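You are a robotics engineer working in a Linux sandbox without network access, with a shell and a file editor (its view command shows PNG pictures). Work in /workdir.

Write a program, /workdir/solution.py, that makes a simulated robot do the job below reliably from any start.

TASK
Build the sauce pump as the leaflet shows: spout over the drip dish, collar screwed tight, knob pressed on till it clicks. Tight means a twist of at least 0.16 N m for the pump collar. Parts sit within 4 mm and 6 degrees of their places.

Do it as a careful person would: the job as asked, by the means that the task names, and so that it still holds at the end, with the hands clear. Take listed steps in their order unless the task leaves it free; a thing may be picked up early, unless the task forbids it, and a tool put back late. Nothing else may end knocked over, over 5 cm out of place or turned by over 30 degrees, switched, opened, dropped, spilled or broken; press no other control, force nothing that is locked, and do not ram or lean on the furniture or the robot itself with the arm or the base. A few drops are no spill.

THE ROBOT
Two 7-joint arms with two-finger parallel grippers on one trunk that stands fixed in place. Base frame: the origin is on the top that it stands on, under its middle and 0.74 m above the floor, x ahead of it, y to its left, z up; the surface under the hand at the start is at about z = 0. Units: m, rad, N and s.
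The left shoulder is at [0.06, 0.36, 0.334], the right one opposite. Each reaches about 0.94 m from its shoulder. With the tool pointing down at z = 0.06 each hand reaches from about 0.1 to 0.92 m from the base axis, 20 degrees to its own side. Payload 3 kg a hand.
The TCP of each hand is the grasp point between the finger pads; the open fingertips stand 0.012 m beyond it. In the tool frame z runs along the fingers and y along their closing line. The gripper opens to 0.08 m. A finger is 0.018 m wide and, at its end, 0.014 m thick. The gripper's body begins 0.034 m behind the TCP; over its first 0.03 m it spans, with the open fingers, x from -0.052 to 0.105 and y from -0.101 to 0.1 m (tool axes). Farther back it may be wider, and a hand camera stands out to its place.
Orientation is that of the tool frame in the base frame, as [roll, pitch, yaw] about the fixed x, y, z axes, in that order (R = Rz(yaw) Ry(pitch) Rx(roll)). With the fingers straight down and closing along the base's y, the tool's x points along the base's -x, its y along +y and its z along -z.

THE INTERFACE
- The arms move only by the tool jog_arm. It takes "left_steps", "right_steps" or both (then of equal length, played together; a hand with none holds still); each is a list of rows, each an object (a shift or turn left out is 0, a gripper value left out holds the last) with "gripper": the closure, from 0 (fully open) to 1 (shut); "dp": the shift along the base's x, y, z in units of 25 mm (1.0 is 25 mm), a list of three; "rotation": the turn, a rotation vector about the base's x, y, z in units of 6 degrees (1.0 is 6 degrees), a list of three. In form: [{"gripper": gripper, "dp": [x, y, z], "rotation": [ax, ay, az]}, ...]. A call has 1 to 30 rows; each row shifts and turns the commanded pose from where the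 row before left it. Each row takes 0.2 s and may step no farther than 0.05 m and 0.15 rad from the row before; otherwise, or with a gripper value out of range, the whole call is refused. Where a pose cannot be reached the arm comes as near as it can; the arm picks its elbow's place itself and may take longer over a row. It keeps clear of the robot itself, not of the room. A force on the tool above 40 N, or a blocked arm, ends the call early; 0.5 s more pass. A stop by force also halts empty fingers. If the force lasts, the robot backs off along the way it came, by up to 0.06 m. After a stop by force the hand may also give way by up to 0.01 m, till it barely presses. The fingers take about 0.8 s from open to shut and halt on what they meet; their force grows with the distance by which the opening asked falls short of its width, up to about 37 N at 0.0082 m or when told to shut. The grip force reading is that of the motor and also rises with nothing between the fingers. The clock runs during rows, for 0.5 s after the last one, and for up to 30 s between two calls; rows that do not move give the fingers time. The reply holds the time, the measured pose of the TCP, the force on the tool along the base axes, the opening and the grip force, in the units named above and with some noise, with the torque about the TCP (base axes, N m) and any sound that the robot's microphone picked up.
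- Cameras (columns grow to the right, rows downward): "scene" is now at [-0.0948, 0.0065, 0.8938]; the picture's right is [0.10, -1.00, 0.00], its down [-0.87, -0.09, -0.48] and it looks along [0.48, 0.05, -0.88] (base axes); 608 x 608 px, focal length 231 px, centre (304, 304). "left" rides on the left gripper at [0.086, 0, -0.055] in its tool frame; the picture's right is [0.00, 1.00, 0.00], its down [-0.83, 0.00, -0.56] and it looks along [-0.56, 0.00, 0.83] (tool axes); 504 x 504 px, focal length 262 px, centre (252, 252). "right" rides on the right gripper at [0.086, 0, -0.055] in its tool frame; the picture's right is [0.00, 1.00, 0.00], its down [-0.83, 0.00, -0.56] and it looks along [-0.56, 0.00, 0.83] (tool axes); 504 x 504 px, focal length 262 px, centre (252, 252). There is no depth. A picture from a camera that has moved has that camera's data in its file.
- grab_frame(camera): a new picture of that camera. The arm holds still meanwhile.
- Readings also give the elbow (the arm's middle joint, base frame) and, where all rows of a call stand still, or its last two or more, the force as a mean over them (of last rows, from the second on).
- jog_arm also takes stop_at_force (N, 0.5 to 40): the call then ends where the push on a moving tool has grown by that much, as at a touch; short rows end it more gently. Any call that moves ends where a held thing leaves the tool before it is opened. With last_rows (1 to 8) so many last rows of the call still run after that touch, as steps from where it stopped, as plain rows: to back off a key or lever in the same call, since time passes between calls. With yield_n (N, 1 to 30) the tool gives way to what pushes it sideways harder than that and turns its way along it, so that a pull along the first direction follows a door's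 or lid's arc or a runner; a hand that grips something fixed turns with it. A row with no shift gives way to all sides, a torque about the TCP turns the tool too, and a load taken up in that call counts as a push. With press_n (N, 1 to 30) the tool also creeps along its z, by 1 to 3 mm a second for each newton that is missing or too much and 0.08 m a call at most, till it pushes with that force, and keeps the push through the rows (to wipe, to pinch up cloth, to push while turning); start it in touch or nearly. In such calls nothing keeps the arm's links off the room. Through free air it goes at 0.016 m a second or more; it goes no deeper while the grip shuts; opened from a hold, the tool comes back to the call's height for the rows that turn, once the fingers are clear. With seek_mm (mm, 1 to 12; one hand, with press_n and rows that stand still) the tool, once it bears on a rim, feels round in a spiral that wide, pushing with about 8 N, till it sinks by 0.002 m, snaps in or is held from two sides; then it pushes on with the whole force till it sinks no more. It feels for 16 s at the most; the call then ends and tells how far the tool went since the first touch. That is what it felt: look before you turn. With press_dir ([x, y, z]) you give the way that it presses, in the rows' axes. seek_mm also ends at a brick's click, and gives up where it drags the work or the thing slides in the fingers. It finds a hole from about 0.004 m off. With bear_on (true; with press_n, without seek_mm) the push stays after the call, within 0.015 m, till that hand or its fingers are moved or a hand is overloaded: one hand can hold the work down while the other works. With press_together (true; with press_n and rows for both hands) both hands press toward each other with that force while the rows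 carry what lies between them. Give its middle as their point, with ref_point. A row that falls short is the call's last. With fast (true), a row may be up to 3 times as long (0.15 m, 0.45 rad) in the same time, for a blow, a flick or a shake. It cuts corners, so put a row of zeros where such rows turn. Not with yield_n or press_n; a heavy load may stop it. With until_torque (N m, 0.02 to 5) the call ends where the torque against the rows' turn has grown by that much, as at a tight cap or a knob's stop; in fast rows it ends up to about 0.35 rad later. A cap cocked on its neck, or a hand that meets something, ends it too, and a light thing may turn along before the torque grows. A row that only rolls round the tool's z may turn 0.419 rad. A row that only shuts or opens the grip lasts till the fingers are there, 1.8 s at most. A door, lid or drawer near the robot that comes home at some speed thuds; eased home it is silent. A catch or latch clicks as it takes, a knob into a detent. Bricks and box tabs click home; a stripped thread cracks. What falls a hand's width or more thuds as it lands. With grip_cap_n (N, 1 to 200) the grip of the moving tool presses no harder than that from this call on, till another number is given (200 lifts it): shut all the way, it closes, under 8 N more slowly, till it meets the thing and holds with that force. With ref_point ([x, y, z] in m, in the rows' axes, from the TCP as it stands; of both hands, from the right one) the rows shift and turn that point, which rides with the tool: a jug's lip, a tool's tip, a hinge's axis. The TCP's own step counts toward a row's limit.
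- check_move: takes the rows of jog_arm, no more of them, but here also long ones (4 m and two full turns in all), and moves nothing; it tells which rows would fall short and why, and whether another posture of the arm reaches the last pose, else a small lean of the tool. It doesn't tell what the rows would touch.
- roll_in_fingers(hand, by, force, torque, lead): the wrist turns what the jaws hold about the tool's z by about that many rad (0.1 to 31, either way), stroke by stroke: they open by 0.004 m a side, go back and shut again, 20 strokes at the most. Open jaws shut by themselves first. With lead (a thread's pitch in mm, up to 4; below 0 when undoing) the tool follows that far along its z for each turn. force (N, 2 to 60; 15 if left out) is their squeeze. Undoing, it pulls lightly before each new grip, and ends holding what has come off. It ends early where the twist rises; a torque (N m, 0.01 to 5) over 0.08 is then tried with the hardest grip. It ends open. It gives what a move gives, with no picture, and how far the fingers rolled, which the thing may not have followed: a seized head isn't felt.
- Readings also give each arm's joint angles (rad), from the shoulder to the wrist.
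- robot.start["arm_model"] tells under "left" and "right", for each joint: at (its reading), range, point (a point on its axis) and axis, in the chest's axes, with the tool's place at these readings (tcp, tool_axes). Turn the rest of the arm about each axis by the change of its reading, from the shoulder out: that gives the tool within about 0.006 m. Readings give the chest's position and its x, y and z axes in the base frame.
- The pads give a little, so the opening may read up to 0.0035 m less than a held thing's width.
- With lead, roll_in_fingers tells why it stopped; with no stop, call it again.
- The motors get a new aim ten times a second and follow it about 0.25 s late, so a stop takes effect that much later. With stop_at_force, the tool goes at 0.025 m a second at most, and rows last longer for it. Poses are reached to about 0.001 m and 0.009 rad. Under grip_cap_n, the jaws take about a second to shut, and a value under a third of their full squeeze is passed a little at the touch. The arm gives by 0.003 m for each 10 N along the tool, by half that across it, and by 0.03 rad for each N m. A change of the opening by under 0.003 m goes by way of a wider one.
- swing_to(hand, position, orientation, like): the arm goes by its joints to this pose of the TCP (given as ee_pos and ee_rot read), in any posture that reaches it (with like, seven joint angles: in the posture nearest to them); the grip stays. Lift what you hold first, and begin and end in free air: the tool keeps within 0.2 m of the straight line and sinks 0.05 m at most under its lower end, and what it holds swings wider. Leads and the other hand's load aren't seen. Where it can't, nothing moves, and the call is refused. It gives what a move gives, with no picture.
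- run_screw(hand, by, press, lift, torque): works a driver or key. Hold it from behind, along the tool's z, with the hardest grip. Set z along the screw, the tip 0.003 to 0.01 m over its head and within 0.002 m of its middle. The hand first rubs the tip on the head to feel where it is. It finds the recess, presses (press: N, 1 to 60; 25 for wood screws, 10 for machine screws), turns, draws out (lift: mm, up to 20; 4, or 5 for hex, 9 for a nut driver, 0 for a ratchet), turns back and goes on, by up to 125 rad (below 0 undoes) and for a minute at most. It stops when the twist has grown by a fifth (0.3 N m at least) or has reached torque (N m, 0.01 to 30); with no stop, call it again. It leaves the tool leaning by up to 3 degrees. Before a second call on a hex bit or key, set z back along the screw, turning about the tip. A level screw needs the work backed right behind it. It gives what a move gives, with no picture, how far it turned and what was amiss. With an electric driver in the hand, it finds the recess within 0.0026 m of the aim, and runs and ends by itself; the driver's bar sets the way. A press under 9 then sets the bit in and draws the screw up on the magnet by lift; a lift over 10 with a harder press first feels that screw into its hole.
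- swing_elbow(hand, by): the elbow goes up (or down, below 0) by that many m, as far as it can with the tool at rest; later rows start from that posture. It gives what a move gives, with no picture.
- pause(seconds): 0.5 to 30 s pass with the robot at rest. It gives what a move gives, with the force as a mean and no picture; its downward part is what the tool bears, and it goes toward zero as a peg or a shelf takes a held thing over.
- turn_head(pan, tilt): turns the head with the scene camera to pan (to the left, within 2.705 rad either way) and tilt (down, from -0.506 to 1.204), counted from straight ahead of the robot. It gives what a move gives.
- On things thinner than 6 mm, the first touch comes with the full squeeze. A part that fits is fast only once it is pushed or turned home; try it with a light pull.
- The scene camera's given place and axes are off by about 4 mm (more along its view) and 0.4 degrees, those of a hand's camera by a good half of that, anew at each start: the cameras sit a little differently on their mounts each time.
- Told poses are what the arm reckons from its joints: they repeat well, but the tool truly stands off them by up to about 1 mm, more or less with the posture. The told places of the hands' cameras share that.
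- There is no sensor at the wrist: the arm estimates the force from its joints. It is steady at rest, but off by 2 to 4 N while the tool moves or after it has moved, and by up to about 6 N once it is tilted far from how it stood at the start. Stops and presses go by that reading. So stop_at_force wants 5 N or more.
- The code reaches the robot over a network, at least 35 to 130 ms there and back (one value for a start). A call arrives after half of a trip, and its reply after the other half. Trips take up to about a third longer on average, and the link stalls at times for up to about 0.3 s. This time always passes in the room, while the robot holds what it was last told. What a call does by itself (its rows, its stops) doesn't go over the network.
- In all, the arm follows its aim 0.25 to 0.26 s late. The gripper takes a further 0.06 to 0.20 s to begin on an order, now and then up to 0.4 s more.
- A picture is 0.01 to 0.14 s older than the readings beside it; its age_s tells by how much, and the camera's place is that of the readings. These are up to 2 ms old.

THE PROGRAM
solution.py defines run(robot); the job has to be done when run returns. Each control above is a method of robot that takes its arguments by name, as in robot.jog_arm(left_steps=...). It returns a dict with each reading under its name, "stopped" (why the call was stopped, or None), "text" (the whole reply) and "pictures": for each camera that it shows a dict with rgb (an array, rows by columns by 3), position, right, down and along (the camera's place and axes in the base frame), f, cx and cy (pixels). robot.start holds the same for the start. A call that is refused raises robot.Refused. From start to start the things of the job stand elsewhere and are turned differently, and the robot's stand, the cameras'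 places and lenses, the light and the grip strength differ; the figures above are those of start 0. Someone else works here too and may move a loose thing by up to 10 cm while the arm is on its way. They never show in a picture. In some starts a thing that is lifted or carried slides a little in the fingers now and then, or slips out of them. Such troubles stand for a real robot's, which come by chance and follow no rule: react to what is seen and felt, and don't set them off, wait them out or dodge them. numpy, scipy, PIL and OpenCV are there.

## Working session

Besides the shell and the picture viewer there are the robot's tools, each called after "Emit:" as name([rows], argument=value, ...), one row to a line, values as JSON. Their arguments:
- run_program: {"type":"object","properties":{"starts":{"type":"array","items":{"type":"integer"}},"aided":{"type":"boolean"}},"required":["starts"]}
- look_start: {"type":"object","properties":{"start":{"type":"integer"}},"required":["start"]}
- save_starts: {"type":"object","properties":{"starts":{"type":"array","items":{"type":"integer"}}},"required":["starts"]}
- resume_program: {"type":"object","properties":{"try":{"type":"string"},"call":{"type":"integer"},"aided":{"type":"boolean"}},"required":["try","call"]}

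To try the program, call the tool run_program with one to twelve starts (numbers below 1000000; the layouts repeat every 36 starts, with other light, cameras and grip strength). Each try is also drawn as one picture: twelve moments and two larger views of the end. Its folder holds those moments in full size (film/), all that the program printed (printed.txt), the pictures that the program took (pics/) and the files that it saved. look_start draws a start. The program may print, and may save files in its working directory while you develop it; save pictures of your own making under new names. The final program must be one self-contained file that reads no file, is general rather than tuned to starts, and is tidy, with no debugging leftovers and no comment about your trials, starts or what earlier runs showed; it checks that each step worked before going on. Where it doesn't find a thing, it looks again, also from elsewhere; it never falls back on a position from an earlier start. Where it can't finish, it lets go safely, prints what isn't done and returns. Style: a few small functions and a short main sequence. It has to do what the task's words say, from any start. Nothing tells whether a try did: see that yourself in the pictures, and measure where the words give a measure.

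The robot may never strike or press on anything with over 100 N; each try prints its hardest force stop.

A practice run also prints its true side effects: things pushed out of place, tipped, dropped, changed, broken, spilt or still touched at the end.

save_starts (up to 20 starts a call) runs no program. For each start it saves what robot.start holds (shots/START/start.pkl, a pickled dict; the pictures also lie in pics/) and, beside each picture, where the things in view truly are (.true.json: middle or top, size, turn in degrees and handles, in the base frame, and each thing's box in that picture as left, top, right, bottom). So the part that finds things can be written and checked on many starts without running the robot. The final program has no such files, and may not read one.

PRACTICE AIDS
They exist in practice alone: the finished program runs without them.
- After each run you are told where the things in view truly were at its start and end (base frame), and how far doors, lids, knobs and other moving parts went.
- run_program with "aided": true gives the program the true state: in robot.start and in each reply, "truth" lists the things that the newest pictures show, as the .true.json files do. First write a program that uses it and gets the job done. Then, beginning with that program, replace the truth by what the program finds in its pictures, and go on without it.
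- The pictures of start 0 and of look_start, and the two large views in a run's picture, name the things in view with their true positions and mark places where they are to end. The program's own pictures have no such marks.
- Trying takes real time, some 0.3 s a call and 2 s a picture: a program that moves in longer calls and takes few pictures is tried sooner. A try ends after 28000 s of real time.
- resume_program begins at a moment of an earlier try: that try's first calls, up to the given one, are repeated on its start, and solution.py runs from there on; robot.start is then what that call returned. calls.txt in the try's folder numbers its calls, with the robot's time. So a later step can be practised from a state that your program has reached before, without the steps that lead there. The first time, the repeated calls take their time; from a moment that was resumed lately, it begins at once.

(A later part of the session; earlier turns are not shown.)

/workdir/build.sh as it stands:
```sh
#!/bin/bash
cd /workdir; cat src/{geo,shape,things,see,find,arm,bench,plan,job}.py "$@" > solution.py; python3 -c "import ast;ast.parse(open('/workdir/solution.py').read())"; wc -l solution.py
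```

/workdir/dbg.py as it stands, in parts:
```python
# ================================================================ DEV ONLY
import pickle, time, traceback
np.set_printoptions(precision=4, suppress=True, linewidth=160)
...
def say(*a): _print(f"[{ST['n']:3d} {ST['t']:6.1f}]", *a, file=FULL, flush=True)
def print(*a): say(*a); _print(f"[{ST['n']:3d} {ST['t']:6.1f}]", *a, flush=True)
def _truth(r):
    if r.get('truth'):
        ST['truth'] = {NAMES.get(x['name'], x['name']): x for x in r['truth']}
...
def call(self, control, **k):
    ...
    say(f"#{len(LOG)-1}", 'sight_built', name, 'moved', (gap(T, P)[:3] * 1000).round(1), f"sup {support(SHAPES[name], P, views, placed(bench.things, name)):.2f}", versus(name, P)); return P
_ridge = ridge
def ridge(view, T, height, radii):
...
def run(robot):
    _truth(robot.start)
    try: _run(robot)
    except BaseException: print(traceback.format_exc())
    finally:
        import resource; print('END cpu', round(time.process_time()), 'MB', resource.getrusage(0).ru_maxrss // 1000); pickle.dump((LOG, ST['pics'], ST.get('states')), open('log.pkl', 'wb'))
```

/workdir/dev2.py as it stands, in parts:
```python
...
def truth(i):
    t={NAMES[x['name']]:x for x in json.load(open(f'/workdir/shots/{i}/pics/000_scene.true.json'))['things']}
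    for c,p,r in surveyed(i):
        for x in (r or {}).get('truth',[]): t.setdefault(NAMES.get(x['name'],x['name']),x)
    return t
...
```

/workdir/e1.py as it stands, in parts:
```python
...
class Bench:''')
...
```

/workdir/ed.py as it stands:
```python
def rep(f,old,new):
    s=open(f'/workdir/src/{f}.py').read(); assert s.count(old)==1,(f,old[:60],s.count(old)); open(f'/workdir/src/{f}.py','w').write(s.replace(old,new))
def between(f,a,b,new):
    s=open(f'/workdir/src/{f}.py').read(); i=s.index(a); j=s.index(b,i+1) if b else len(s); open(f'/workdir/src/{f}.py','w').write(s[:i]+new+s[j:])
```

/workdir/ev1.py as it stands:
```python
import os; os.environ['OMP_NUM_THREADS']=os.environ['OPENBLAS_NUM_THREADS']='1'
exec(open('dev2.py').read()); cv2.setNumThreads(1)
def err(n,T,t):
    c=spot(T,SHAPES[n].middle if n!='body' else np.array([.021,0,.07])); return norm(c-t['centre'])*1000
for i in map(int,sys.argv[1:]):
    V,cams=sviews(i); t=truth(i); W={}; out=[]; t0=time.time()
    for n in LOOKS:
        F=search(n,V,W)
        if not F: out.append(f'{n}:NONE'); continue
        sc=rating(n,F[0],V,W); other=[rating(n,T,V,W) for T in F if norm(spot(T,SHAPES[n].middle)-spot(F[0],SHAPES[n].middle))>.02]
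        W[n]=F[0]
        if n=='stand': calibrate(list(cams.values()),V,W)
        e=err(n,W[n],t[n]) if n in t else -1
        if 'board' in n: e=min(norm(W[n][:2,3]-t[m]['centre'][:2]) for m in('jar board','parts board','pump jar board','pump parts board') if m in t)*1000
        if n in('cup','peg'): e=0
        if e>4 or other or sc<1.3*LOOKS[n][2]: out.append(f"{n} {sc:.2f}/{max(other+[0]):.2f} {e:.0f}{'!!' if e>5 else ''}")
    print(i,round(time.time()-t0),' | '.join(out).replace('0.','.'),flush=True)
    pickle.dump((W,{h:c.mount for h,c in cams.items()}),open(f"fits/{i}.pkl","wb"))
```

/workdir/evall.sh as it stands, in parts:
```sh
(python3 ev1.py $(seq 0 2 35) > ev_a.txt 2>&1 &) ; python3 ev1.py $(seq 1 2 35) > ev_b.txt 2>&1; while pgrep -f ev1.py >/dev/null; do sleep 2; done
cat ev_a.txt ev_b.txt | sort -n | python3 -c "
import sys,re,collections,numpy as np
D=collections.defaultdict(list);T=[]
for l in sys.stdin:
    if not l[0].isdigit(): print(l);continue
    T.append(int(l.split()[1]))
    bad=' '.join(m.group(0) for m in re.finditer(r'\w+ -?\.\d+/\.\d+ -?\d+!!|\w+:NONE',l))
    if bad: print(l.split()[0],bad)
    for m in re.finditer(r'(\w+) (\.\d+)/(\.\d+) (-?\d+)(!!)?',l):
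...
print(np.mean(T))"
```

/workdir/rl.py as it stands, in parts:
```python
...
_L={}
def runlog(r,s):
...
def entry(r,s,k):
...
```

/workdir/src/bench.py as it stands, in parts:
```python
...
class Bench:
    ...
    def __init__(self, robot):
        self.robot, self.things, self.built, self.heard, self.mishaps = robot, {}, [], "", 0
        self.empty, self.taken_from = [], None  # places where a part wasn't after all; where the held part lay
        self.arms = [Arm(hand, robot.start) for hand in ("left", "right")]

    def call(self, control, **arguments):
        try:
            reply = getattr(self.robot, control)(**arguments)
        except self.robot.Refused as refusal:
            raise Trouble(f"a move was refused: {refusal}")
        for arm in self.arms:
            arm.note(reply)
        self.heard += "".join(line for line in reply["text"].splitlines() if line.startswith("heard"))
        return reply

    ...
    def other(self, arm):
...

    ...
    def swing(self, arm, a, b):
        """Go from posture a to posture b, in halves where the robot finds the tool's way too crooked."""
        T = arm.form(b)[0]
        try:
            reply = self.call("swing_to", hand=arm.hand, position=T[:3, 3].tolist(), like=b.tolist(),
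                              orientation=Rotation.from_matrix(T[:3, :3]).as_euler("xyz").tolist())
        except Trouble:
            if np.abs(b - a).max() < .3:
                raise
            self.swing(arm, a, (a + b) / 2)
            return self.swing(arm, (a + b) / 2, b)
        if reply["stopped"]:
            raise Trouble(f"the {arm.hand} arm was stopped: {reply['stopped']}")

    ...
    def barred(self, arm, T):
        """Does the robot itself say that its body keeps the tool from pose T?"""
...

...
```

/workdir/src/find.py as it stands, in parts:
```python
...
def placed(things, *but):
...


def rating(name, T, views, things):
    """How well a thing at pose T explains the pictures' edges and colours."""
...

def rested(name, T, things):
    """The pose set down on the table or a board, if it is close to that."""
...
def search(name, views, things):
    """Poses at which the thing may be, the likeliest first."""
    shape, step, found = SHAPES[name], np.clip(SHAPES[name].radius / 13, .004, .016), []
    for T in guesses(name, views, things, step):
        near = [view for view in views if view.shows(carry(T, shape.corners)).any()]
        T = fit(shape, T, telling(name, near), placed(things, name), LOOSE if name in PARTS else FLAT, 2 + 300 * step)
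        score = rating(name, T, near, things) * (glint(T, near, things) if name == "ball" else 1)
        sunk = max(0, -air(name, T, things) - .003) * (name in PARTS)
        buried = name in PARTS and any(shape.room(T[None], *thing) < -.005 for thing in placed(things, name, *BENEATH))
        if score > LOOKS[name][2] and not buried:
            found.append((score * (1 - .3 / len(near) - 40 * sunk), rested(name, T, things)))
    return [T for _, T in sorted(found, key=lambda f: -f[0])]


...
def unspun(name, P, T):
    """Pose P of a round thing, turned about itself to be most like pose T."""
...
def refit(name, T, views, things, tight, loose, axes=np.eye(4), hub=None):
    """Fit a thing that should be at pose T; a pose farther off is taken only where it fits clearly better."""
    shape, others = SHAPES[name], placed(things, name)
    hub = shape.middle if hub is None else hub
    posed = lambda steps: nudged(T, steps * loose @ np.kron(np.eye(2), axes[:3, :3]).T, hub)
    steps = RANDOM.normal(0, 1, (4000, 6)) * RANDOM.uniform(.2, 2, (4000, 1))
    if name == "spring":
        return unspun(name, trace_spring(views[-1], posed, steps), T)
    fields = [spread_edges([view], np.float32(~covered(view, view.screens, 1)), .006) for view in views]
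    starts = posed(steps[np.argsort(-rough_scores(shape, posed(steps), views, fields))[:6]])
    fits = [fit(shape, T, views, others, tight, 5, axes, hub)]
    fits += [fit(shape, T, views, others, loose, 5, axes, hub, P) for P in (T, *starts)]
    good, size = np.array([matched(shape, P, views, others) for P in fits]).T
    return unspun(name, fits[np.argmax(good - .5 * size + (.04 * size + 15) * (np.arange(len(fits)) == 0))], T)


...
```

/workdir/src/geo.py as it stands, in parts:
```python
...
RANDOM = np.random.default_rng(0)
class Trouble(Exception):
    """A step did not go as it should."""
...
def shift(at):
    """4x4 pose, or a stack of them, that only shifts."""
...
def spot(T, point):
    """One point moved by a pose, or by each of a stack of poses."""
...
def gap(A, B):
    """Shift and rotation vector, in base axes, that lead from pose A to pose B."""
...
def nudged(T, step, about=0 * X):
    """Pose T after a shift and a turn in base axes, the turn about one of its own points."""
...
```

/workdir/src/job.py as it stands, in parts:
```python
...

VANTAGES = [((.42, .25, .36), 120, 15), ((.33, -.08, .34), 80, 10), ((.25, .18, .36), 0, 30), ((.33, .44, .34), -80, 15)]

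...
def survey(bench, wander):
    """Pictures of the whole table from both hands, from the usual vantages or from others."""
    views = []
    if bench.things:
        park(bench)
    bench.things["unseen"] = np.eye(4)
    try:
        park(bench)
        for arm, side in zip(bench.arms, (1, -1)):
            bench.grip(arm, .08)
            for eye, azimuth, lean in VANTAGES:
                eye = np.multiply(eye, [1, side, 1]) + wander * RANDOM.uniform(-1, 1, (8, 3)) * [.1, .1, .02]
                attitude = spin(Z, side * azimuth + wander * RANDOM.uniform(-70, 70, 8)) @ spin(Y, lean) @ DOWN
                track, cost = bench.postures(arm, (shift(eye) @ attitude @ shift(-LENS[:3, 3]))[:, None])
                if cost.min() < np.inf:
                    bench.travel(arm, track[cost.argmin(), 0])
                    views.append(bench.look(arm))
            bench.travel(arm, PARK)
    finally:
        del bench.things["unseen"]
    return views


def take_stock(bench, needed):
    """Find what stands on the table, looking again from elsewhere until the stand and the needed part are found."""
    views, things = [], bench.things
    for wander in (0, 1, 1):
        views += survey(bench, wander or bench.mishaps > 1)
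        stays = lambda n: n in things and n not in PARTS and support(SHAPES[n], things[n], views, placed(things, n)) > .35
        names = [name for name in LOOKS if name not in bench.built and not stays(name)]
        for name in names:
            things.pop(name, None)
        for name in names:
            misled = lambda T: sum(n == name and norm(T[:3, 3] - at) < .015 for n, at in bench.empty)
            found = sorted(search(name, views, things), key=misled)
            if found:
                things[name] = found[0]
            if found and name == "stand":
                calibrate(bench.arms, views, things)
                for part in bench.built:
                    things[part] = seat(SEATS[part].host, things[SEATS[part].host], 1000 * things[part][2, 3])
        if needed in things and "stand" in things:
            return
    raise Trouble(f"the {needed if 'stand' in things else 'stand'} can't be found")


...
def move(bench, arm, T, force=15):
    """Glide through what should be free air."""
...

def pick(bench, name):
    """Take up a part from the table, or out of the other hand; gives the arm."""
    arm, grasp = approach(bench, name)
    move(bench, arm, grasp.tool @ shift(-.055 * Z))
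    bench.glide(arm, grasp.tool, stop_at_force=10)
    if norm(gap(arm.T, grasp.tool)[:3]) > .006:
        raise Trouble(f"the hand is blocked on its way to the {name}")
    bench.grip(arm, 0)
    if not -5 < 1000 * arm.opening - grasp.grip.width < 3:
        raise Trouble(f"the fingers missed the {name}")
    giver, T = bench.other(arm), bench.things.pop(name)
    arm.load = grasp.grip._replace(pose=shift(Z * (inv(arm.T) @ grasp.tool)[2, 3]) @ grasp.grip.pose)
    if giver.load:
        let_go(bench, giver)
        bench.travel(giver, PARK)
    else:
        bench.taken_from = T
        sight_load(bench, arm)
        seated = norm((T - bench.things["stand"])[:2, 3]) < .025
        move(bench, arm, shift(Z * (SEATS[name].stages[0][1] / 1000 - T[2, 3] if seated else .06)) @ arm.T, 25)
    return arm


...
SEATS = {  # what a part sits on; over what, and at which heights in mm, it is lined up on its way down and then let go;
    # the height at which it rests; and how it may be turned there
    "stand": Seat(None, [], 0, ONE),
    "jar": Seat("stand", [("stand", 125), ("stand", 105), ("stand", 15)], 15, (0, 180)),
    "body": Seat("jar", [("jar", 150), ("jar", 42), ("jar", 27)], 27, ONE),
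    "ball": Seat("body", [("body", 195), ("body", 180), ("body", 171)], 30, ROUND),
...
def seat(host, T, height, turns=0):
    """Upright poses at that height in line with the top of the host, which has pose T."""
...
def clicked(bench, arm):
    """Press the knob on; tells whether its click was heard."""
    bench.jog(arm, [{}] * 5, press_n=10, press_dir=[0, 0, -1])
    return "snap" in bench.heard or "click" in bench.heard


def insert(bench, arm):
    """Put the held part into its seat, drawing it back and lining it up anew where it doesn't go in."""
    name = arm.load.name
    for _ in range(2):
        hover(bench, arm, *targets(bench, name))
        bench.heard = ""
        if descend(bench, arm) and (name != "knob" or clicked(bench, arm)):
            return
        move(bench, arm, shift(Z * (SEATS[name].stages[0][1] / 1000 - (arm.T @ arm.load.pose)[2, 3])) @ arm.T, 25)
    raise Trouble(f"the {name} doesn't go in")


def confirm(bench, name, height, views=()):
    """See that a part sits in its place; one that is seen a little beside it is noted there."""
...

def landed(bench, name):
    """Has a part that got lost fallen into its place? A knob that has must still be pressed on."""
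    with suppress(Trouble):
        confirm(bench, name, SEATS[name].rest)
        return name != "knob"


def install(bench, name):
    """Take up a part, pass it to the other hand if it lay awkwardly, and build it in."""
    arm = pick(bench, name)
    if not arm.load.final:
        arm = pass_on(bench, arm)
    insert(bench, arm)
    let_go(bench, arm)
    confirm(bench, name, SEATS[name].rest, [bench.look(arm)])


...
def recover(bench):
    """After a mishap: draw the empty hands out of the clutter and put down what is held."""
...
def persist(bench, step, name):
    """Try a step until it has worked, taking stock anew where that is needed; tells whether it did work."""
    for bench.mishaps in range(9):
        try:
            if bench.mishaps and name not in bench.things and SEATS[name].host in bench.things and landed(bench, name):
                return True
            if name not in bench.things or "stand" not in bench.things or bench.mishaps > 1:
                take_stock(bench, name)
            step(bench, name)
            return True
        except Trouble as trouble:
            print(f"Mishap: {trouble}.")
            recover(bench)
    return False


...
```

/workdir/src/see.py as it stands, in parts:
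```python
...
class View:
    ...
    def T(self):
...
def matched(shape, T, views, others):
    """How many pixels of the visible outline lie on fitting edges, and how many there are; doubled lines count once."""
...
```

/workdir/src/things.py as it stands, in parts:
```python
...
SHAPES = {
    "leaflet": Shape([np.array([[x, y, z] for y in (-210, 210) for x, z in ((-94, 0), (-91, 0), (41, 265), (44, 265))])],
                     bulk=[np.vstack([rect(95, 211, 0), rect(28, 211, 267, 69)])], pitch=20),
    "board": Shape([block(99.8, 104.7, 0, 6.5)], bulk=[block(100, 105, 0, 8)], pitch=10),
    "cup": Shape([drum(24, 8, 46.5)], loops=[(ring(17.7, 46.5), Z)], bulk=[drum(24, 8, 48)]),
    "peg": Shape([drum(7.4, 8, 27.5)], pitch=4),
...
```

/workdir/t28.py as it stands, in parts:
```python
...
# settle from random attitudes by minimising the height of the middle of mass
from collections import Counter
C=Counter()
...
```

```bash
cd /workdir && rm -f v/a.png; python3 t37.py 023:50:1 023:50:9 023:40:2; rm -f fits_old; cp -r fits fits_old; (./evall.sh > evall.txt 2>&1 &)
```

```text
023:50:1 good 346 size 679 score 6 err [-2.2 -2.5 -2.1] sigmas [ 0.2  0.3 -0.1  0.1  0.1  0.1]
023:50:1 good 432 size 686 score 89 err [-2.4 -2.5 -6.4] sigmas [0.8 0.2 0.3 0.2 0.1 0.1]
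023:50:9 good 39 size 282 score -102 err [-3.7 -1.5 -1.6] sigmas [ 0.1  0.2 -0.1  0.1 -0.  -0.1]
023:50:9 good 51 size 191 score -44 err [-21.8  -4.3 -35.7] sigmas [ 2.7  0.3  4.5 -0.1 -0.1  0.8]
023:40:2 good 841 size 1087 score 298 err [-0.2  2.3  2.2] sigmas [ 0.4 -1.8  0.  -0.2  0.1  0.5]
023:40:2 good 841 size 1087 score 298 err [-0.2  2.3  2.2] sigmas [ 0.4 -1.8  0.  -0.2  0.1  0.5]rm: cannot remove 'fits_old': Is a directory
```

View /workdir/v/a.png

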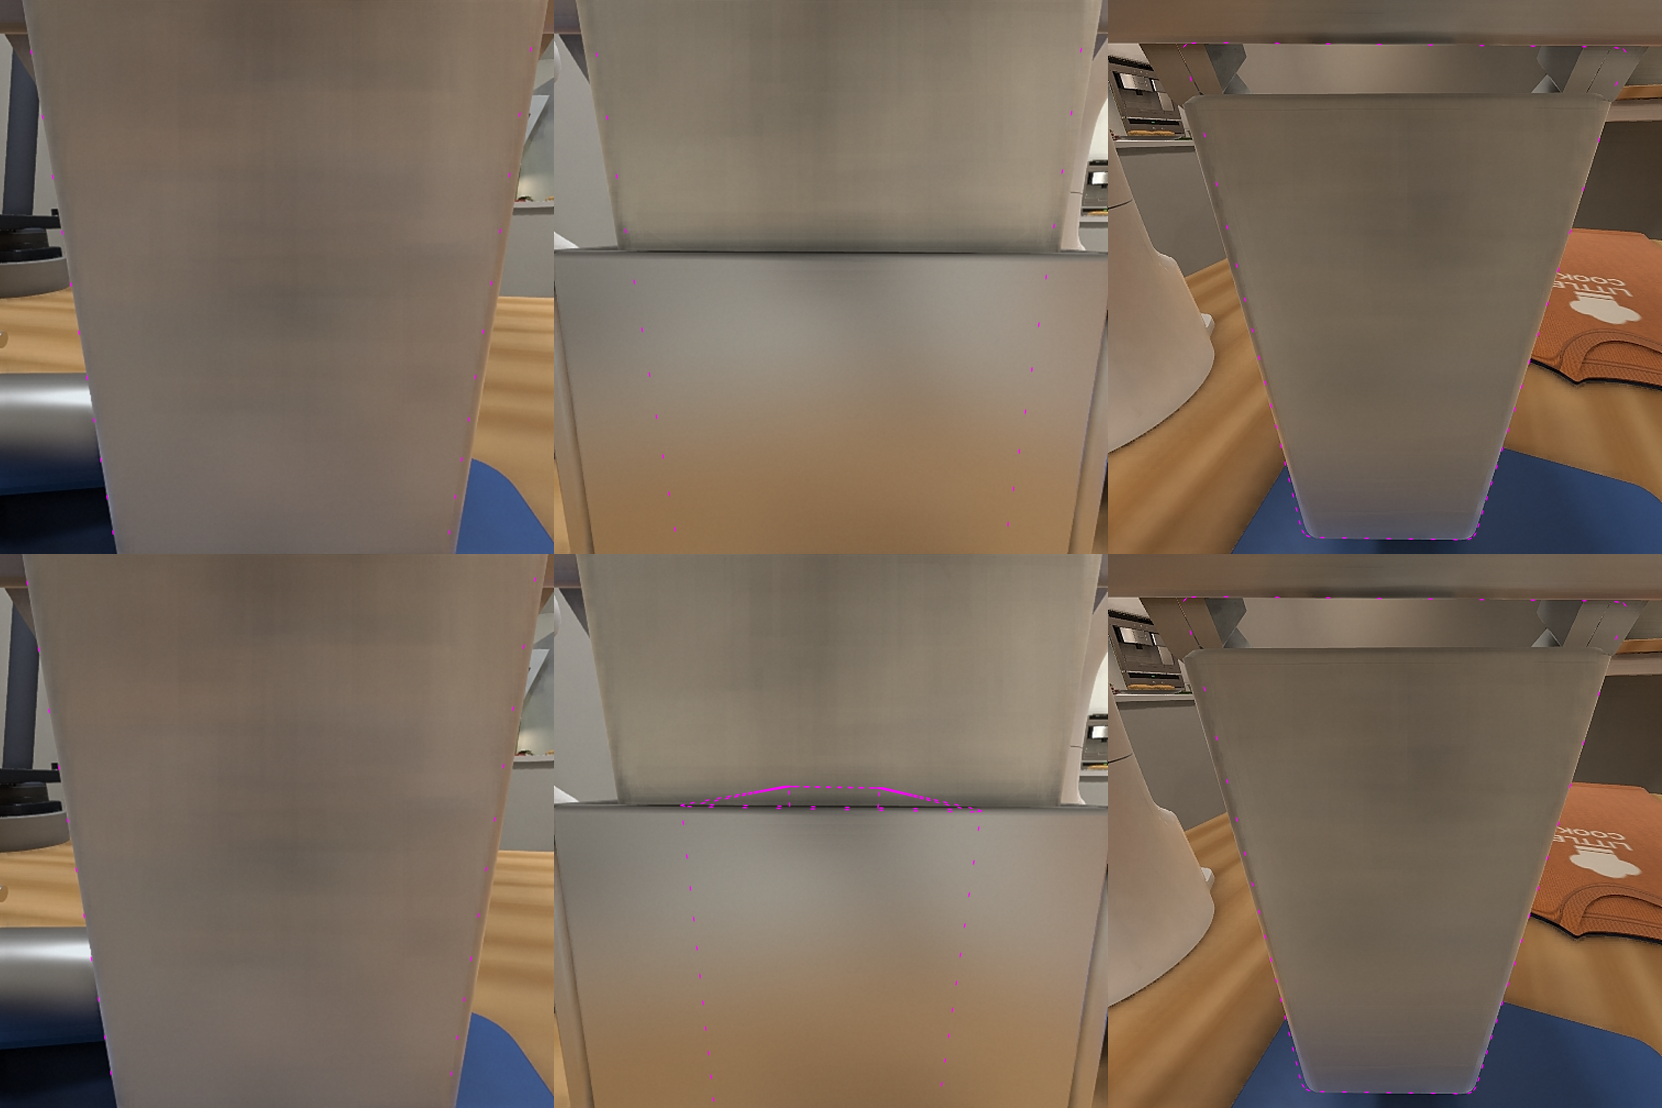

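```bash
cd /workdir && pkill -f evall.sh; pkill -f ev1.py; cat > e4.py <<'E'
exec(open('ed.py').read())
rep('find','''            found.append((score * (1 - .3 / len(near) - 40 * sunk), rested(name, T, things)))''',
'''            extent = matched(shape, T, near, placed(things, name))[1] ** (.25 * (name == "jar"))
            found.append((score * extent * (1 - .3 / len(near) - 40 * sunk), rested(name, T, things)))''')
rep('find','''    posed = lambda steps: nudged(T, steps * loose @ np.kron(np.eye(2), axes[:3, :3]).T, hub)
''','''    scale = np.kron(np.eye(2), axes[:3, :3]) * loose
    posed = lambda steps: nudged(T, steps @ scale.T, hub)
''')
rep('find','''    return unspun(name, fits[np.argmax(good - .5 * size + (.04 * size + 15) * (np.arange(len(fits)) == 0))], T)''',
'''    doubt = float(os.environ.get("LAM", 4)) * ((gap(T @ shift(hub), np.array(fits) @ shift(hub)) @ inv(scale).T) ** 2).sum(1)
    return unspun(name, fits[np.argmax(good - .5 * size - doubt + (.04 * size + 15) * (np.arange(len(fits)) == 0))], T)''')
rep('job','''((.33, .44, .34), -80, 15)]''','''((.33, .44, .34), -80, 15),
            ((.22, .66, .34), -30, 15)]''')
rep('job','for eye, azimuth, lean in VANTAGES:','for eye, azimuth, lean in VANTAGES[:4 + wander]:')
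rep('job','''        for name in names:
            things.pop(name, None)
        for name in names:
            misled = lambda T: sum(n == name and norm(T[:3, 3] - at) < .015 for n, at in bench.empty)
            found = sorted(search(name, views, things), key=misled)
''','''        former = {name: [things.pop(name)] for name in names if name in things}
        for name in names:
            misled = lambda T: sum(n == name and norm(T[:3, 3] - at) < .015 for n, at in bench.empty)
            found = sorted(search(name, views, things), key=misled) or former.get(name)
''')
E
python3 e4.py; python3 - <<'E'
s=open('/workdir/ev1.py').read()
s=s.replace("        if n in('cup','peg'): e=0\n","""        if n in('cup','peg'): e=0
        if n in('jar','body','collar','knob','plunger') and n in t and abs(np.degrees(np.arccos(np.clip(W[n][2,2],-1,1)))-t[n]['tilt'])>20: e=999
        if n=='jar':
            f=lambda T:rating(n,T,V,W)*matched(SHAPES[n],T,V,placed(W,n))[1]**.25
            out.append('twin %.2f'%(max([f(T) for T in F if abs(T[2,2]-F[0][2,2])>.5]+[0])/f(F[0])))
""")
open('/workdir/ev1.py','w').write(s)
E
(./evall.sh > evall.txt 2>&1 &); sleep 570; cat ev_a.txt ev_b.txt | cut -c1-200
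```

```text
4 before jar
    0.7 [18. -1.  9. -3.  9.]
    -11.0 [296.   6.  15.  -1.   8.]
    -12.4 [120. -12. -16.   1.   9.]
    -16.3 [322. -12.  -7.  -3.   3.]
4 before ball
    -0.2 [16.  3. 10.  4.  9.]
    -12.2 [129. -11. -14.   0.   8.]
    -13.3 [305.   4.  10.   2.   5.]
29 before jar
    4.8 [346.  -1.  -6.   2.   9.]
    -11.0 [170.  19.   0.   3.   3.]
    -11.4 [218.  14.  -4.   3.   6.]
    -12.2 [260.  -4.  18.   1.   9.]
29 before ball
    2.3 [348.   1.  -8.   3.   9.]
    -9.4 [232.  -5.  16.  -2.   9.]
    -12.7 [ 69.   6. -17.   1.   8.]
    -14.4 [ 39. -15.   7.   2.   6.]
5 before jar
    13.4 [167.   1.   0.   0.   9.]
    12.7 [345.   0.   0.   2.   9.]
    8.0 [ 22. -18.   0.  -3.   9.]
    6.8 [260.   2.   0.  -1.   9.]
5 before ball
    11.7 [168.  11.   0.   4.   9.]
    9.9 [340. -21.  -0.  -4.   9.]
    9.2 [ 13. -19.   0.  -3.   9.]
    6.7 [259.  11.   1.  -2.   9.]
26 before jar
    8.8 [349.  -0.  -4.  -3.   9.]
    2.3 [252.  -9.   6.  -2.   9.]
    0.6 [172.   5.   4.  -1.   8.]
    -0.0 [76.  5. -4.  1.  8.]
26 before ball
    6.7 [343.  13.  -0.  -2.   9.]
    1.2 [80. 14. -6.  3.  9.]
    1.1 [243. -13.   5.  -4.   9.]
    -1.5 [268. -20.   4.  -2.   8.]
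30 before jar
    14.3 [-1.  0. -0. -1.  9.]
    2.1 [132.   6.  -7.   2.   9.]
    0.7 [168.  16.  -6.   2.   9.]
    -4.1 [257.  16.  12.   4.   9.]
30 before ball
    12.2 [-5.  7.  0.  3.  9.]
    -0.5 [128.   0. -11.  -0.   9.]
    -4.2 [254.  22.  10.   3.   9.]
    -5.9 [ 72. -21. -10.  -1.   9.]
1 before jar
    12.6 [355.  -3.  -0.   2.   9.]
    3.0 [215.  42.   1.   4.   7.]
    2.9 [ 29. -24.   0.   1.   9.]
    1.9 [143.  20.  -6.   3.   9.]
1 before ball
    9.9 [341.  -4.   2.  -2.   9.]
    4.3 [216.  42.   0.   3.   9.]
    2.1 [14. -4.  7.  4.  9.]
```

```bash
cd /workdir && cat evall.txt; ls -la evall.sh; grep -c LAM src/find.py; grep -c twin ev1.py; (bash evall.sh > evall.txt 2>&1 &); sleep 150; cat ev_a.txt ev_b.txt | cut -c1-200
```

```text
bash: line 283: ./evall.sh: Permission denied
-rw-r--r-- 1 agent agent 877 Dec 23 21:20 evall.sh
1
1
0 55 leaflet .77/.47 3 | board .65/.57 1 | second board .57/.37 2 | stand .58/.38 0 | twin .94 | body .59/.48 2
2 58 leaflet .76/.40 3 | board .67/.57 1 | second board .57/.31 2 | press .63/.32 2 | stand .73/.48 0 | twin .87 | body .54/.43 1 | plunger .58/.21 0
1 55 board .67/.52 2 | press .72/.35 1 | stand .70/.50 2 | twin .79 | body .50/.42 1
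3 64 leaflet .64/.00 4 | board .51/.47 4 | stand .56/.37 0 | twin .77 | body .49/.36 0 | peg .53/.00 0
```

```bash
cd /workdir && grep -h "heard" runs/0{28,34}_*/full.txt | sed -e 's/.*\(swing_to\|jog_arm\|roll_in_fingers\).*\(\[.heard.*\)/\1 \2/' | sed 's/[0-9.]\+ s//g' | sort | uniq -c | sort -rn | head -20; cat ev_a.txt ev_b.txt | cut -c1-200
```

```text
     22 jog_arm ['heard: thud']
     12 jog_arm ['heard: snap']
      2 swing_to ['heard: thud']
0 55 leaflet .77/.47 3 | board .65/.57 1 | second board .57/.37 2 | stand .58/.38 0 | twin .94 | body .59/.48 2
2 58 leaflet .76/.40 3 | board .67/.57 1 | second board .57/.31 2 | press .63/.32 2 | stand .73/.48 0 | twin .87 | body .54/.43 1 | plunger .58/.21 0
4 55 board .64/.46 2 | stand .68/.47 1 | twin .83 | ball .10/.00 3
1 55 board .67/.52 2 | press .72/.35 1 | stand .70/.50 2 | twin .79 | body .50/.42 1
3 64 leaflet .64/.00 4 | board .51/.47 4 | stand .56/.37 0 | twin .77 | body .49/.36 0 | peg .53/.00 0
5 58 leaflet .92/.47 1 | board .66/.40 2 | stand .67/.43 2 | twin .85 | body .70/.57 1 | spring .43/.32 1
```

```bash
cd /workdir && cat > e5.py <<'E'
exec(open('ed.py').read())
rep('bench','self.robot, self.things, self.built, self.heard, self.mishaps = robot, {}, [], "", 0','self.robot, self.things, self.built, self.clicked, self.mishaps = robot, {}, [], False, 0')
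rep('bench','''        self.heard += "".join(line for line in reply["text"].splitlines() if line.startswith("heard"))
''','''        self.clicked |= bool(re.search("heard.*(snap|click)", reply["text"]))
''')
rep('geo','from collections import','import re\nfrom collections import')
rep('job','''    return "snap" in bench.heard or "click" in bench.heard
''','''    return bench.clicked
''')
rep('job','''        bench.heard = ""
''','')
rep('job','''    giver, T = bench.other(arm), bench.things.pop(name)
''','''    giver, T, bench.clicked = bench.other(arm), bench.things.pop(name), False
''')
rep('job','''        seated = norm((T - bench.things["stand"])[:2, 3]) < .025
        move(bench, arm, shift(Z * (SEATS[name].stages[0][1] / 1000 - T[2, 3] if seated else .06)) @ arm.T, 25)
''','''        rise = SEATS[name].stages[0][1] / 1000 - T[2, 3] if over_stand(bench, T) else .06
        move(bench, arm, shift(Z * rise) @ arm.T, 25)
''')
rep('job','''def pick(bench, name):''','''def over_stand(bench, T):
    return "stand" in bench.things and norm((T - bench.things["stand"])[:2, 3]) < .025


def pick(bench, name):''')
between('job','def landed(','def install(','''def landed(bench, name):
    """Is a part that got lost, or was let go over its place, in that place after all? The knob must have clicked."""
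    if "stand" in bench.things and (name not in bench.things or over_stand(bench, bench.things[name])):
        with suppress(Trouble):
            confirm(bench, name, SEATS[name].rest)
            return name != "knob" or bench.clicked
    return False


''')
rep('job','''    arm = pick(bench, name)
    if not arm.load.final''','''    if name == "knob" and bench.clicked:
        raise Trouble("the knob has clicked but doesn't look right")
    arm = pick(bench, name)
    if not arm.load.final''')
rep('job','''    except Trouble:
        bench.call("roll''','''    except Trouble:
        bench.things[name] = seat("body", bench.things["body"], SEATS[name].rest)
        bench.call("roll''')
rep('job','''            if bench.mishaps and name not in bench.things and SEATS[name].host in bench.things and landed(bench, name):
''','''            if bench.mishaps and step is install and landed(bench, name):
''')
rep('job','''        except Trouble as trouble:
            print(f"Mishap: {trouble}.")
            recover(bench)
''','''        except (Trouble, LookupError, ValueError) as trouble:
            print(f"Mishap: {trouble}.")
            with suppress(Trouble):
                recover(bench)
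''')
E
python3 e5.py; python3 - <<'E'
s=open('/workdir/dbg.py').read()
s=s.replace("def print(*a): say(*a);","def print(*a):\n    if sys.exc_info()[0] not in (None, Trouble): say(traceback.format_exc())\n    say(*a);").replace("import pickle, time, traceback","import pickle, time, traceback, sys, os")
s=s.replace("_ridge = ridge","_barred = Bench.barred\ndef barred(self, arm, T):\n    r = _barred(self, arm, T)\n    if r: say('barred', arm.hand, T[:3, 2].round(2))\n    return r\nBench.barred = barred\n_ridge = ridge")
open('/workdir/dbg.py','w').write(s)
E
sleep 540; cat ev_a.txt ev_b.txt | sort -n | cut -c1-200
```

```text
0 55 leaflet .77/.47 3 | board .65/.57 1 | second board .57/.37 2 | stand .58/.38 0 | twin .94 | body .59/.48 2
1 55 board .67/.52 2 | press .72/.35 1 | stand .70/.50 2 | twin .79 | body .50/.42 1
2 58 leaflet .76/.40 3 | board .67/.57 1 | second board .57/.31 2 | press .63/.32 2 | stand .73/.48 0 | twin .87 | body .54/.43 1 | plunger .58/.21 0
3 64 leaflet .64/.00 4 | board .51/.47 4 | stand .56/.37 0 | twin .77 | body .49/.36 0 | peg .53/.00 0
4 55 board .64/.46 2 | stand .68/.47 1 | twin .83 | ball .10/.00 3
5 58 leaflet .92/.47 1 | board .66/.40 2 | stand .67/.43 2 | twin .85 | body .70/.57 1 | spring .43/.32 1
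6 55 board .72/.55 1 | press .72/.47 1 | stand .76/.48 1 | twin .90 | body .49/.41 5
7 52 leaflet .93/.51 2 | board .81/.46 1 | press .74/.35 2 | stand .76/.49 1 | twin .86 | body .67/.53 1
8 56 board .62/.44 1 | twin .85 | body .58/.45 2 | spring .36/.17 1
9 57 board .71/.46 1 | second board .46/.35 2 | stand .64/.42 1 | twin .87 | body .57/.48 1
10 61 leaflet .81/.43 1 | board .75/.48 1 | stand .70/.45 1 | twin .85 | body .72/.55 1 | spring .49/.26 2
11 62 board .61/.39 1 | second board .39/.00 5 | press .71/.33 1 | twin .79 | body .53/.41 2
12 54 leaflet .83/.55 2 | board .61/.46 1 | press .53/.30 2 | stand .59/.37 1 | twin .76 | body .54/.40 2 | spring .60/.33 1
13 50 leaflet .81/.47 1 | board .66/.42 0 | stand .77/.46 1 | twin .80 | body .52/.42 1 | spring .52/.19 4
14 49 leaflet .75/.46 2 | board .67/.45 2 | press .60/.30 2 | stand .69/.41 1 | twin .73 | body .60/.49 2
15 52 leaflet .71/.00 8!! | board .57/.58 2 | twin .73 | body .61/.50 1
16 54 board .69/.47 1 | press .61/.35 1 | stand .66/.45 1 | twin .75 | body .55/.44 1
17 52 leaflet .80/.50 1 | board .74/.41 2 | stand .71/.44 0 | twin .84 | body .55/.45 1 | spring .53/.35 1
18 49 board .74/.44 1 | press .78/.45 1 | stand .73/.48 0 | twin .81 | body .66/.52 1 | cup:NONE
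19 53 leaflet .71/.56 2 | board .63/.45 1 | press .61/.33 2 | stand .73/.46 1 | twin .88 | body .58/.50 2
20 38 leaflet .82/.52 1 | board .63/.40 2 | stand .61/.41 1 | twin .81 | body .72/.58 2 | cup:NONE | spring .49/.37 3
21 49 board .51/.41 2 | stand .50/.00 1 | twin .84 | body .50/.41 3 | spring .56/.23 4
22 62 leaflet .85/.44 1 | board .74/.41 2 | press .64/.39 1 | stand .75/.51 1 | twin .75 | body .66/.55 2 | cup:NONE | spring .39/.39 1
23 53 leaflet .80/.54 4 | board .71/.42 2 | press .74/.38 3 | stand .69/.45 1 | twin .86 | body .51/.39 0 | spring .55/.18 2
24 49 leaflet .74/.54 1 | board .69/.45 1 | stand .67/.44 1 | twin .72 | body .68/.54 1 | plunger .46/.25 1
25 47 leaflet .85/.43 1 | board .76/.39 1 | second board .39/.00 0 | press .72/.38 0 | stand .67/.44 1 | twin .75 | body .69/.55 1 | cup:NONE
```

```bash
cd /workdir && while pgrep -f "python3 ev1" >/dev/null; do sleep 5; done; sleep 5; cat evall.txt; cat ev_a.txt ev_b.txt | sort -n | tail -10 | cut -c1-200; cat > t38.py <<'E'
exec(open('rl.py').read())
import re,collections
D=collections.defaultdict(list); LAMS=(0,3,8)
for d in sorted(sum([glob.glob(f'runs/{p}') for p in sys.argv[1:]],[])):
    if not os.path.exists(d+'/log.pkl'): continue
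    r,s=re.match(r'runs/(\d+)_start(\d+)',d).groups()
    LOG,pics,_=runlog(r,s)
    for k,e in enumerate(LOG[:90]):
        name=e['name']
        if e['kind']=='sight_built' or name=='spring': continue
        e,V=entry(r,s,k); x=V[-1].truth.get(name)
        if not x: continue
        er=lambda T:norm(spot(T,SHAPES[name].middle)-x['centre'])*1000
        if er(e['T'])>15: continue
        es=[]
        for lam in LAMS:
            os.environ['LAM']=str(lam); RANDOM=np.random.default_rng(k)
            P=refit(name,e['T'],V,e['things'],e['tight'],e['loose'],e['axes'],e['hub']); es.append(er(P))
            if lam==0 and norm(gap(P,e['T'])[:3])<.0012: es*=3; break
        D[name,e['kind']].append(es)
        if np.ptp(es)>1: print(r,s,k,name,e['kind'],round(er(e['T']),1),np.round(es,1),flush=True)
    _L.clear()
for k,v in sorted(D.items()): print(k,len(v),np.mean(v,0).round(2),np.max(v,0).round(1))
E
(python3 t38.py '034_*' > o1.txt 2>&1 &); (python3 t38.py '028_*' > o2.txt 2>&1 &) ; sleep 200; cat o1.txt o2.txt
```

```text
17 52 leaflet .80/.50 1 | board .74/.41 2 | stand .71/.44 0 | twin .84 | body .55/.45 1 | spring .53/.35 1
18 49 board .74/.44 1 | press .78/.45 1 | stand .73/.48 0 | twin .81 | body .66/.52 1 | cup:NONE
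19 53 leaflet .71/.56 2 | board .63/.45 1 | press .61/.33 2 | stand .73/.46 1 | twin .88 | body .58/.50 2
20 38 leaflet .82/.52 1 | board .63/.40 2 | stand .61/.41 1 | twin .81 | body .72/.58 2 | cup:NONE | spring .49/.37 3
21 49 board .51/.41 2 | stand .50/.00 1 | twin .84 | body .50/.41 3 | spring .56/.23 4
22 62 leaflet .85/.44 1 | board .74/.41 2 | press .64/.39 1 | stand .75/.51 1 | twin .75 | body .66/.55 2 | cup:NONE | spring .39/.39 1
23 53 leaflet .80/.54 4 | board .71/.42 2 | press .74/.38 3 | stand .69/.45 1 | twin .86 | body .51/.39 0 | spring .55/.18 2
24 49 leaflet .74/.54 1 | board .69/.45 1 | stand .67/.44 1 | twin .72 | body .68/.54 1 | plunger .46/.25 1
25 47 leaflet .85/.43 1 | board .76/.39 1 | second board .39/.00 0 | press .72/.38 0 | stand .67/.44 1 | twin .75 | body .69/.55 1 | cup:NONE
27 49 board .63/.50 1 | stand .66/.46 1 | twin .86 | body .59/.50 2
034 119 20 jar sight_load 6.2 [22.3 22.3  5.4]
028 77 22 jar sight_load 6.2 [3.3 3.3 4.9]
```

```bash
cd /workdir && pgrep -af python3; cat evall.txt; tail -n 4 ev_a.txt ev_b.txt | cut -c1-200; free -m
```

```text
10290 [python3.13] <defunct>
==> ev_a.txt <==
24 49 leaflet .74/.54 1 | board .69/.45 1 | stand .67/.44 1 | twin .72 | body .68/.54 1 | plunger .46/.25 1
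26 66 leaflet .78/.41 2 | board .66/.41 2 | twin .75 | body .75/.61 1 | spring .41/.25 2 | peg .52/.00 0
28 99 board .73/.43 1 | stand .72/.47 1 | twin .79 | body .50/.43 2 | spring .61/.21 2
30 83 leaflet .67/.00 4 | board .63/.57 3 | press .73/.52 4 | stand .60/.37 1 | twin .00 | body .56/.49 3 | plunger .56/.27 2 | spring .45/.25 3

==> ev_b.txt <==
25 47 leaflet .85/.43 1 | board .76/.39 1 | second board .39/.00 0 | press .72/.38 0 | stand .67/.44 1 | twin .75 | body .69/.55 1 | cup:NONE
27 49 board .63/.50 1 | stand .66/.46 1 | twin .86 | body .59/.50 2
29 113 leaflet .81/.44 2 | board .71/.52 1 | press .59/.31 3 | twin .86 | body .59/.44 1 | spring .41/.30 2
31 91 leaflet .77/.45 2 | board .70/.52 1 | press .57/.31 3 | stand .78/.50 2 | twin .81 | body .60/.48 1
               total        used        free      shared  buff/cache   available
Mem:            3984        1216        2178          13         817        2767
Swap:              0           0           0
```

```bash
cd /workdir && while pgrep -f "ev1.py [0-9]" >/dev/null; do sleep 5; done; sleep 5; cat evall.txt; cat o1.txt o2.txt
```

```text
15 leaflet .71/.00 8!!
18 cup:NONE
20 cup:NONE
22 cup:NONE
25 cup:NONE
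32 spring .36/.00 6!!
leaflet true [0.64 0.67 0.71 0.72] 0.8 false [0.54 0.54 0.55 0.56] margin [0.15 0.2  0.26] err 2.0
board true [0.39 0.39 0.46 0.51] 0.66 false [0.57 0.57 0.57 0.58] margin [-0.01  0.04  0.06] err 1.5
stand true [0.5  0.56 0.58 0.59] 0.69 false [0.5  0.5  0.51 0.51] margin [0.19 0.2  0.2 ] err 0.9
body true [0.49 0.49 0.49 0.5 ] 0.58 false [0.55 0.57 0.58 0.61] margin [0.07 0.07 0.08] err 1.5
press true [0.53 0.57 0.59 0.59] 0.675 false [0.39 0.45 0.47 0.52] margin [0.21 0.23 0.25] err 2.1
plunger true [0.45 0.46 0.56 0.56] 0.56 false [0.25 0.27 0.27 0.32] margin [0.18 0.21 0.24] err 0.8
peg true [0.52 0.53 0.53 0.54] 0.53 false [0. 0. 0. 0.] margin [0.52 0.53 0.53] err 0.0
ball true [0.1] 0.1 false [0.] margin [0.1] err 3.0
spring true [0.21 0.36 0.39 0.41] 0.49 false [0.33 0.35 0.37 0.39] margin [0.   0.04 0.11] err 2.0
59.30555555555556
034 119 20 jar sight_load 6.2 [22.3 22.3  5.4]
('ball', 'sight') 7 [1.16 1.16 1.16] [1.9 1.9 1.9]
('ball', 'sight_load') 28 [1.34 1.34 1.34] [2.4 2.4 2.4]
('body', 'confirm') 7 [0.84 0.84 0.84] [1.6 1.6 1.6]
('body', 'sight') 18 [1.63 1.63 1.63] [2.9 2.9 2.9]
('body', 'sight_load') 75 [1.32 1.32 1.32] [5.2 5.2 5.2]
('collar', 'confirm') 12 [0.98 0.98 0.98] [1.9 1.9 1.9]
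('collar', 'sight') 6 [1.16 1.16 1.16] [1.8 1.8 1.8]
('collar', 'sight_load') 35 [1.55 1.55 1.55] [2.9 2.9 2.9]
('jar', 'confirm') 8 [1.42 1.32 1.32] [3.7 3.7 3.7]
('jar', 'sight') 18 [2.05 2.05 2.05] [6.8 6.8 6.8]
('jar', 'sight_load') 44 [2.65 2.65 2.27] [22.3 22.3 17.4]
('knob', 'confirm') 6 [0.97 0.97 0.97] [1.4 1.4 1.4]
('knob', 'sight') 11 [1.02 1.02 1.02] [1.2 1.2 1.2]
('knob', 'sight_load') 31 [3.07 3.07 3.07] [5.6 5.6 5.6]
('plunger', 'confirm') 6 [1.46 1.46 1.46] [1.7 1.7 1.7]
('plunger', 'sight') 8 [1.04 1.04 1.04] [3. 3. 3.]
('plunger', 'sight_load') 32 [2.38 2.38 2.38] [3.8 3.8 3.8]
028 77 22 jar sight_load 6.2 [3.3 3.3 4.9]
('ball', 'sight') 8 [1.47 1.47 1.47] [2. 2. 2.]
('ball', 'sight_load') 32 [1.79 1.79 1.79] [2.7 2.7 2.7]
('body', 'confirm') 9 [2.09 2.09 2.09] [5.3 5.3 5.3]
('body', 'sight') 22 [2.33 2.33 2.33] [5.2 5.2 5.2]
('body', 'sight_load') 47 [2.37 2.37 2.37] [4.2 4.2 4.2]
('collar', 'confirm') 9 [2.16 2.16 2.16] [3.2 3.2 3.2]
('collar', 'sight') 6 [1.56 1.56 1.56] [2.8 2.8 2.8]
('collar', 'sight_load') 30 [1.94 1.94 1.94] [4.2 4.2 4.2]
('jar', 'confirm') 8 [1.56 1.56 1.56] [2.3 2.3 2.3]
('jar', 'sight') 14 [1.63 1.63 1.63] [3.7 3.7 3.7]
('jar', 'sight_load') 60 [3.19 3.19 3.22] [14.8 14.8 14.8]
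('knob', 'confirm') 3 [2.3 2.3 2.3] [2.6 2.6 2.6]
('knob', 'sight') 4 [1.92 1.92 1.92] [2.8 2.8 2.8]
('knob', 'sight_load') 18 [2.6 2.6 2.6] [4.5 4.5 4.5]
('plunger', 'confirm') 6 [1.75 1.75 1.75] [2.9 2.9 2.9]
('plunger', 'sight') 6 [1.68 1.68 1.68] [3.1 3.1 3.1]
('plunger', 'sight_load') 32 [2.32 2.32 2.32] [8.6 8.6 8.6]
```

```bash
cd /workdir && python3 - <<'E'
exec(open('ed.py').read())
rep('find','float(os.environ.get("LAM", 4))','6')
E
ONLY=jar python3 ev2.py $(seq 0 2 35) > o1.txt 2>&1 & ONLY=jar python3 ev2.py $(seq 1 2 35) > o2.txt 2>&1; wait; cat o1.txt o2.txt | sort -n | cut -c1-150; ./build.sh dbg.py
```

```text
0 1s ja:l17 c1.0>15+0.6 s3
MB 126
MB 126
1 1s ja:r15 c0.7>15+0.3 s4
2 1s ja:l15 c0.7>15+0.4 s3
3 1s ja:r1 c2.6>0+0.8 s3
4 1s ja:r15 c0.7>-15+0.4 s4
5 1s ja:l45 c2.6>-45+0.7 s4
6 1s ja:r15 c0.7>-15+0.4 s4
7 1s ja:l15 c0.7>15+0.5 s3
8 1s ja:r0 c0.6>0+0.5 s3
9 1s ja:r12 c1.6>0+0.6 s4
10 1s ja:r28 c1.7>30+0.6 s5
11 0s ja:l29 c1.5>30+0.3 s3
12 0s ja:l45 c2.6>-45+0.7 s3
13 1s ja:r1 c0.6>0+0.6 s3
14 0s ja:l30 c1.6>-30+0.6 s3
15 0s ja:l32 c1.7>30+0.4 s3
16 0s ja:l26 c1.6>30+0.3 s3
17 0s ja:r0 c0.6>0+0.5 s3
18 1s ja:r15 c0.7>15+0.4 s5
19 0s ja:l15 c0.7>15+0.6 s3
20 0s ja:r15 c0.7>-15+0.6 s4
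21 0s ja:r12 c0.8>-15+0.5 s3
22 1s ja:r15 c2.3>-15+0.4 s6
23 1s ja:r0 c0.6>0+0.4 s3
24 0s ja:r0 c0.6>0+0.7 s5
25 1s ja:r15 c0.8>-15+0.6 s5
26 1s ja:l35 c1.7>30+0.6 s4
27 0s ja:r15 c0.7>-15+0.4 s3
28 1s ja:r15 c0.7>15+0.9 s3
29 1s ja:r30 c1.6>-30+0.5 s4
30 0s ja:l55 c3.4>-30+0.9 s5
31 1s ja:l30 c1.5>30+1.0 s3
32 2s ja:l21 c1.0>15+0.9 s4
33 1s ja:r0 c0.6>0+0.5 s3
34 0s ja:r0 c0.6>0+0.5 s4
35 0s ja:r15 c0.7>-15+0.9 s2
1611 solution.py
```

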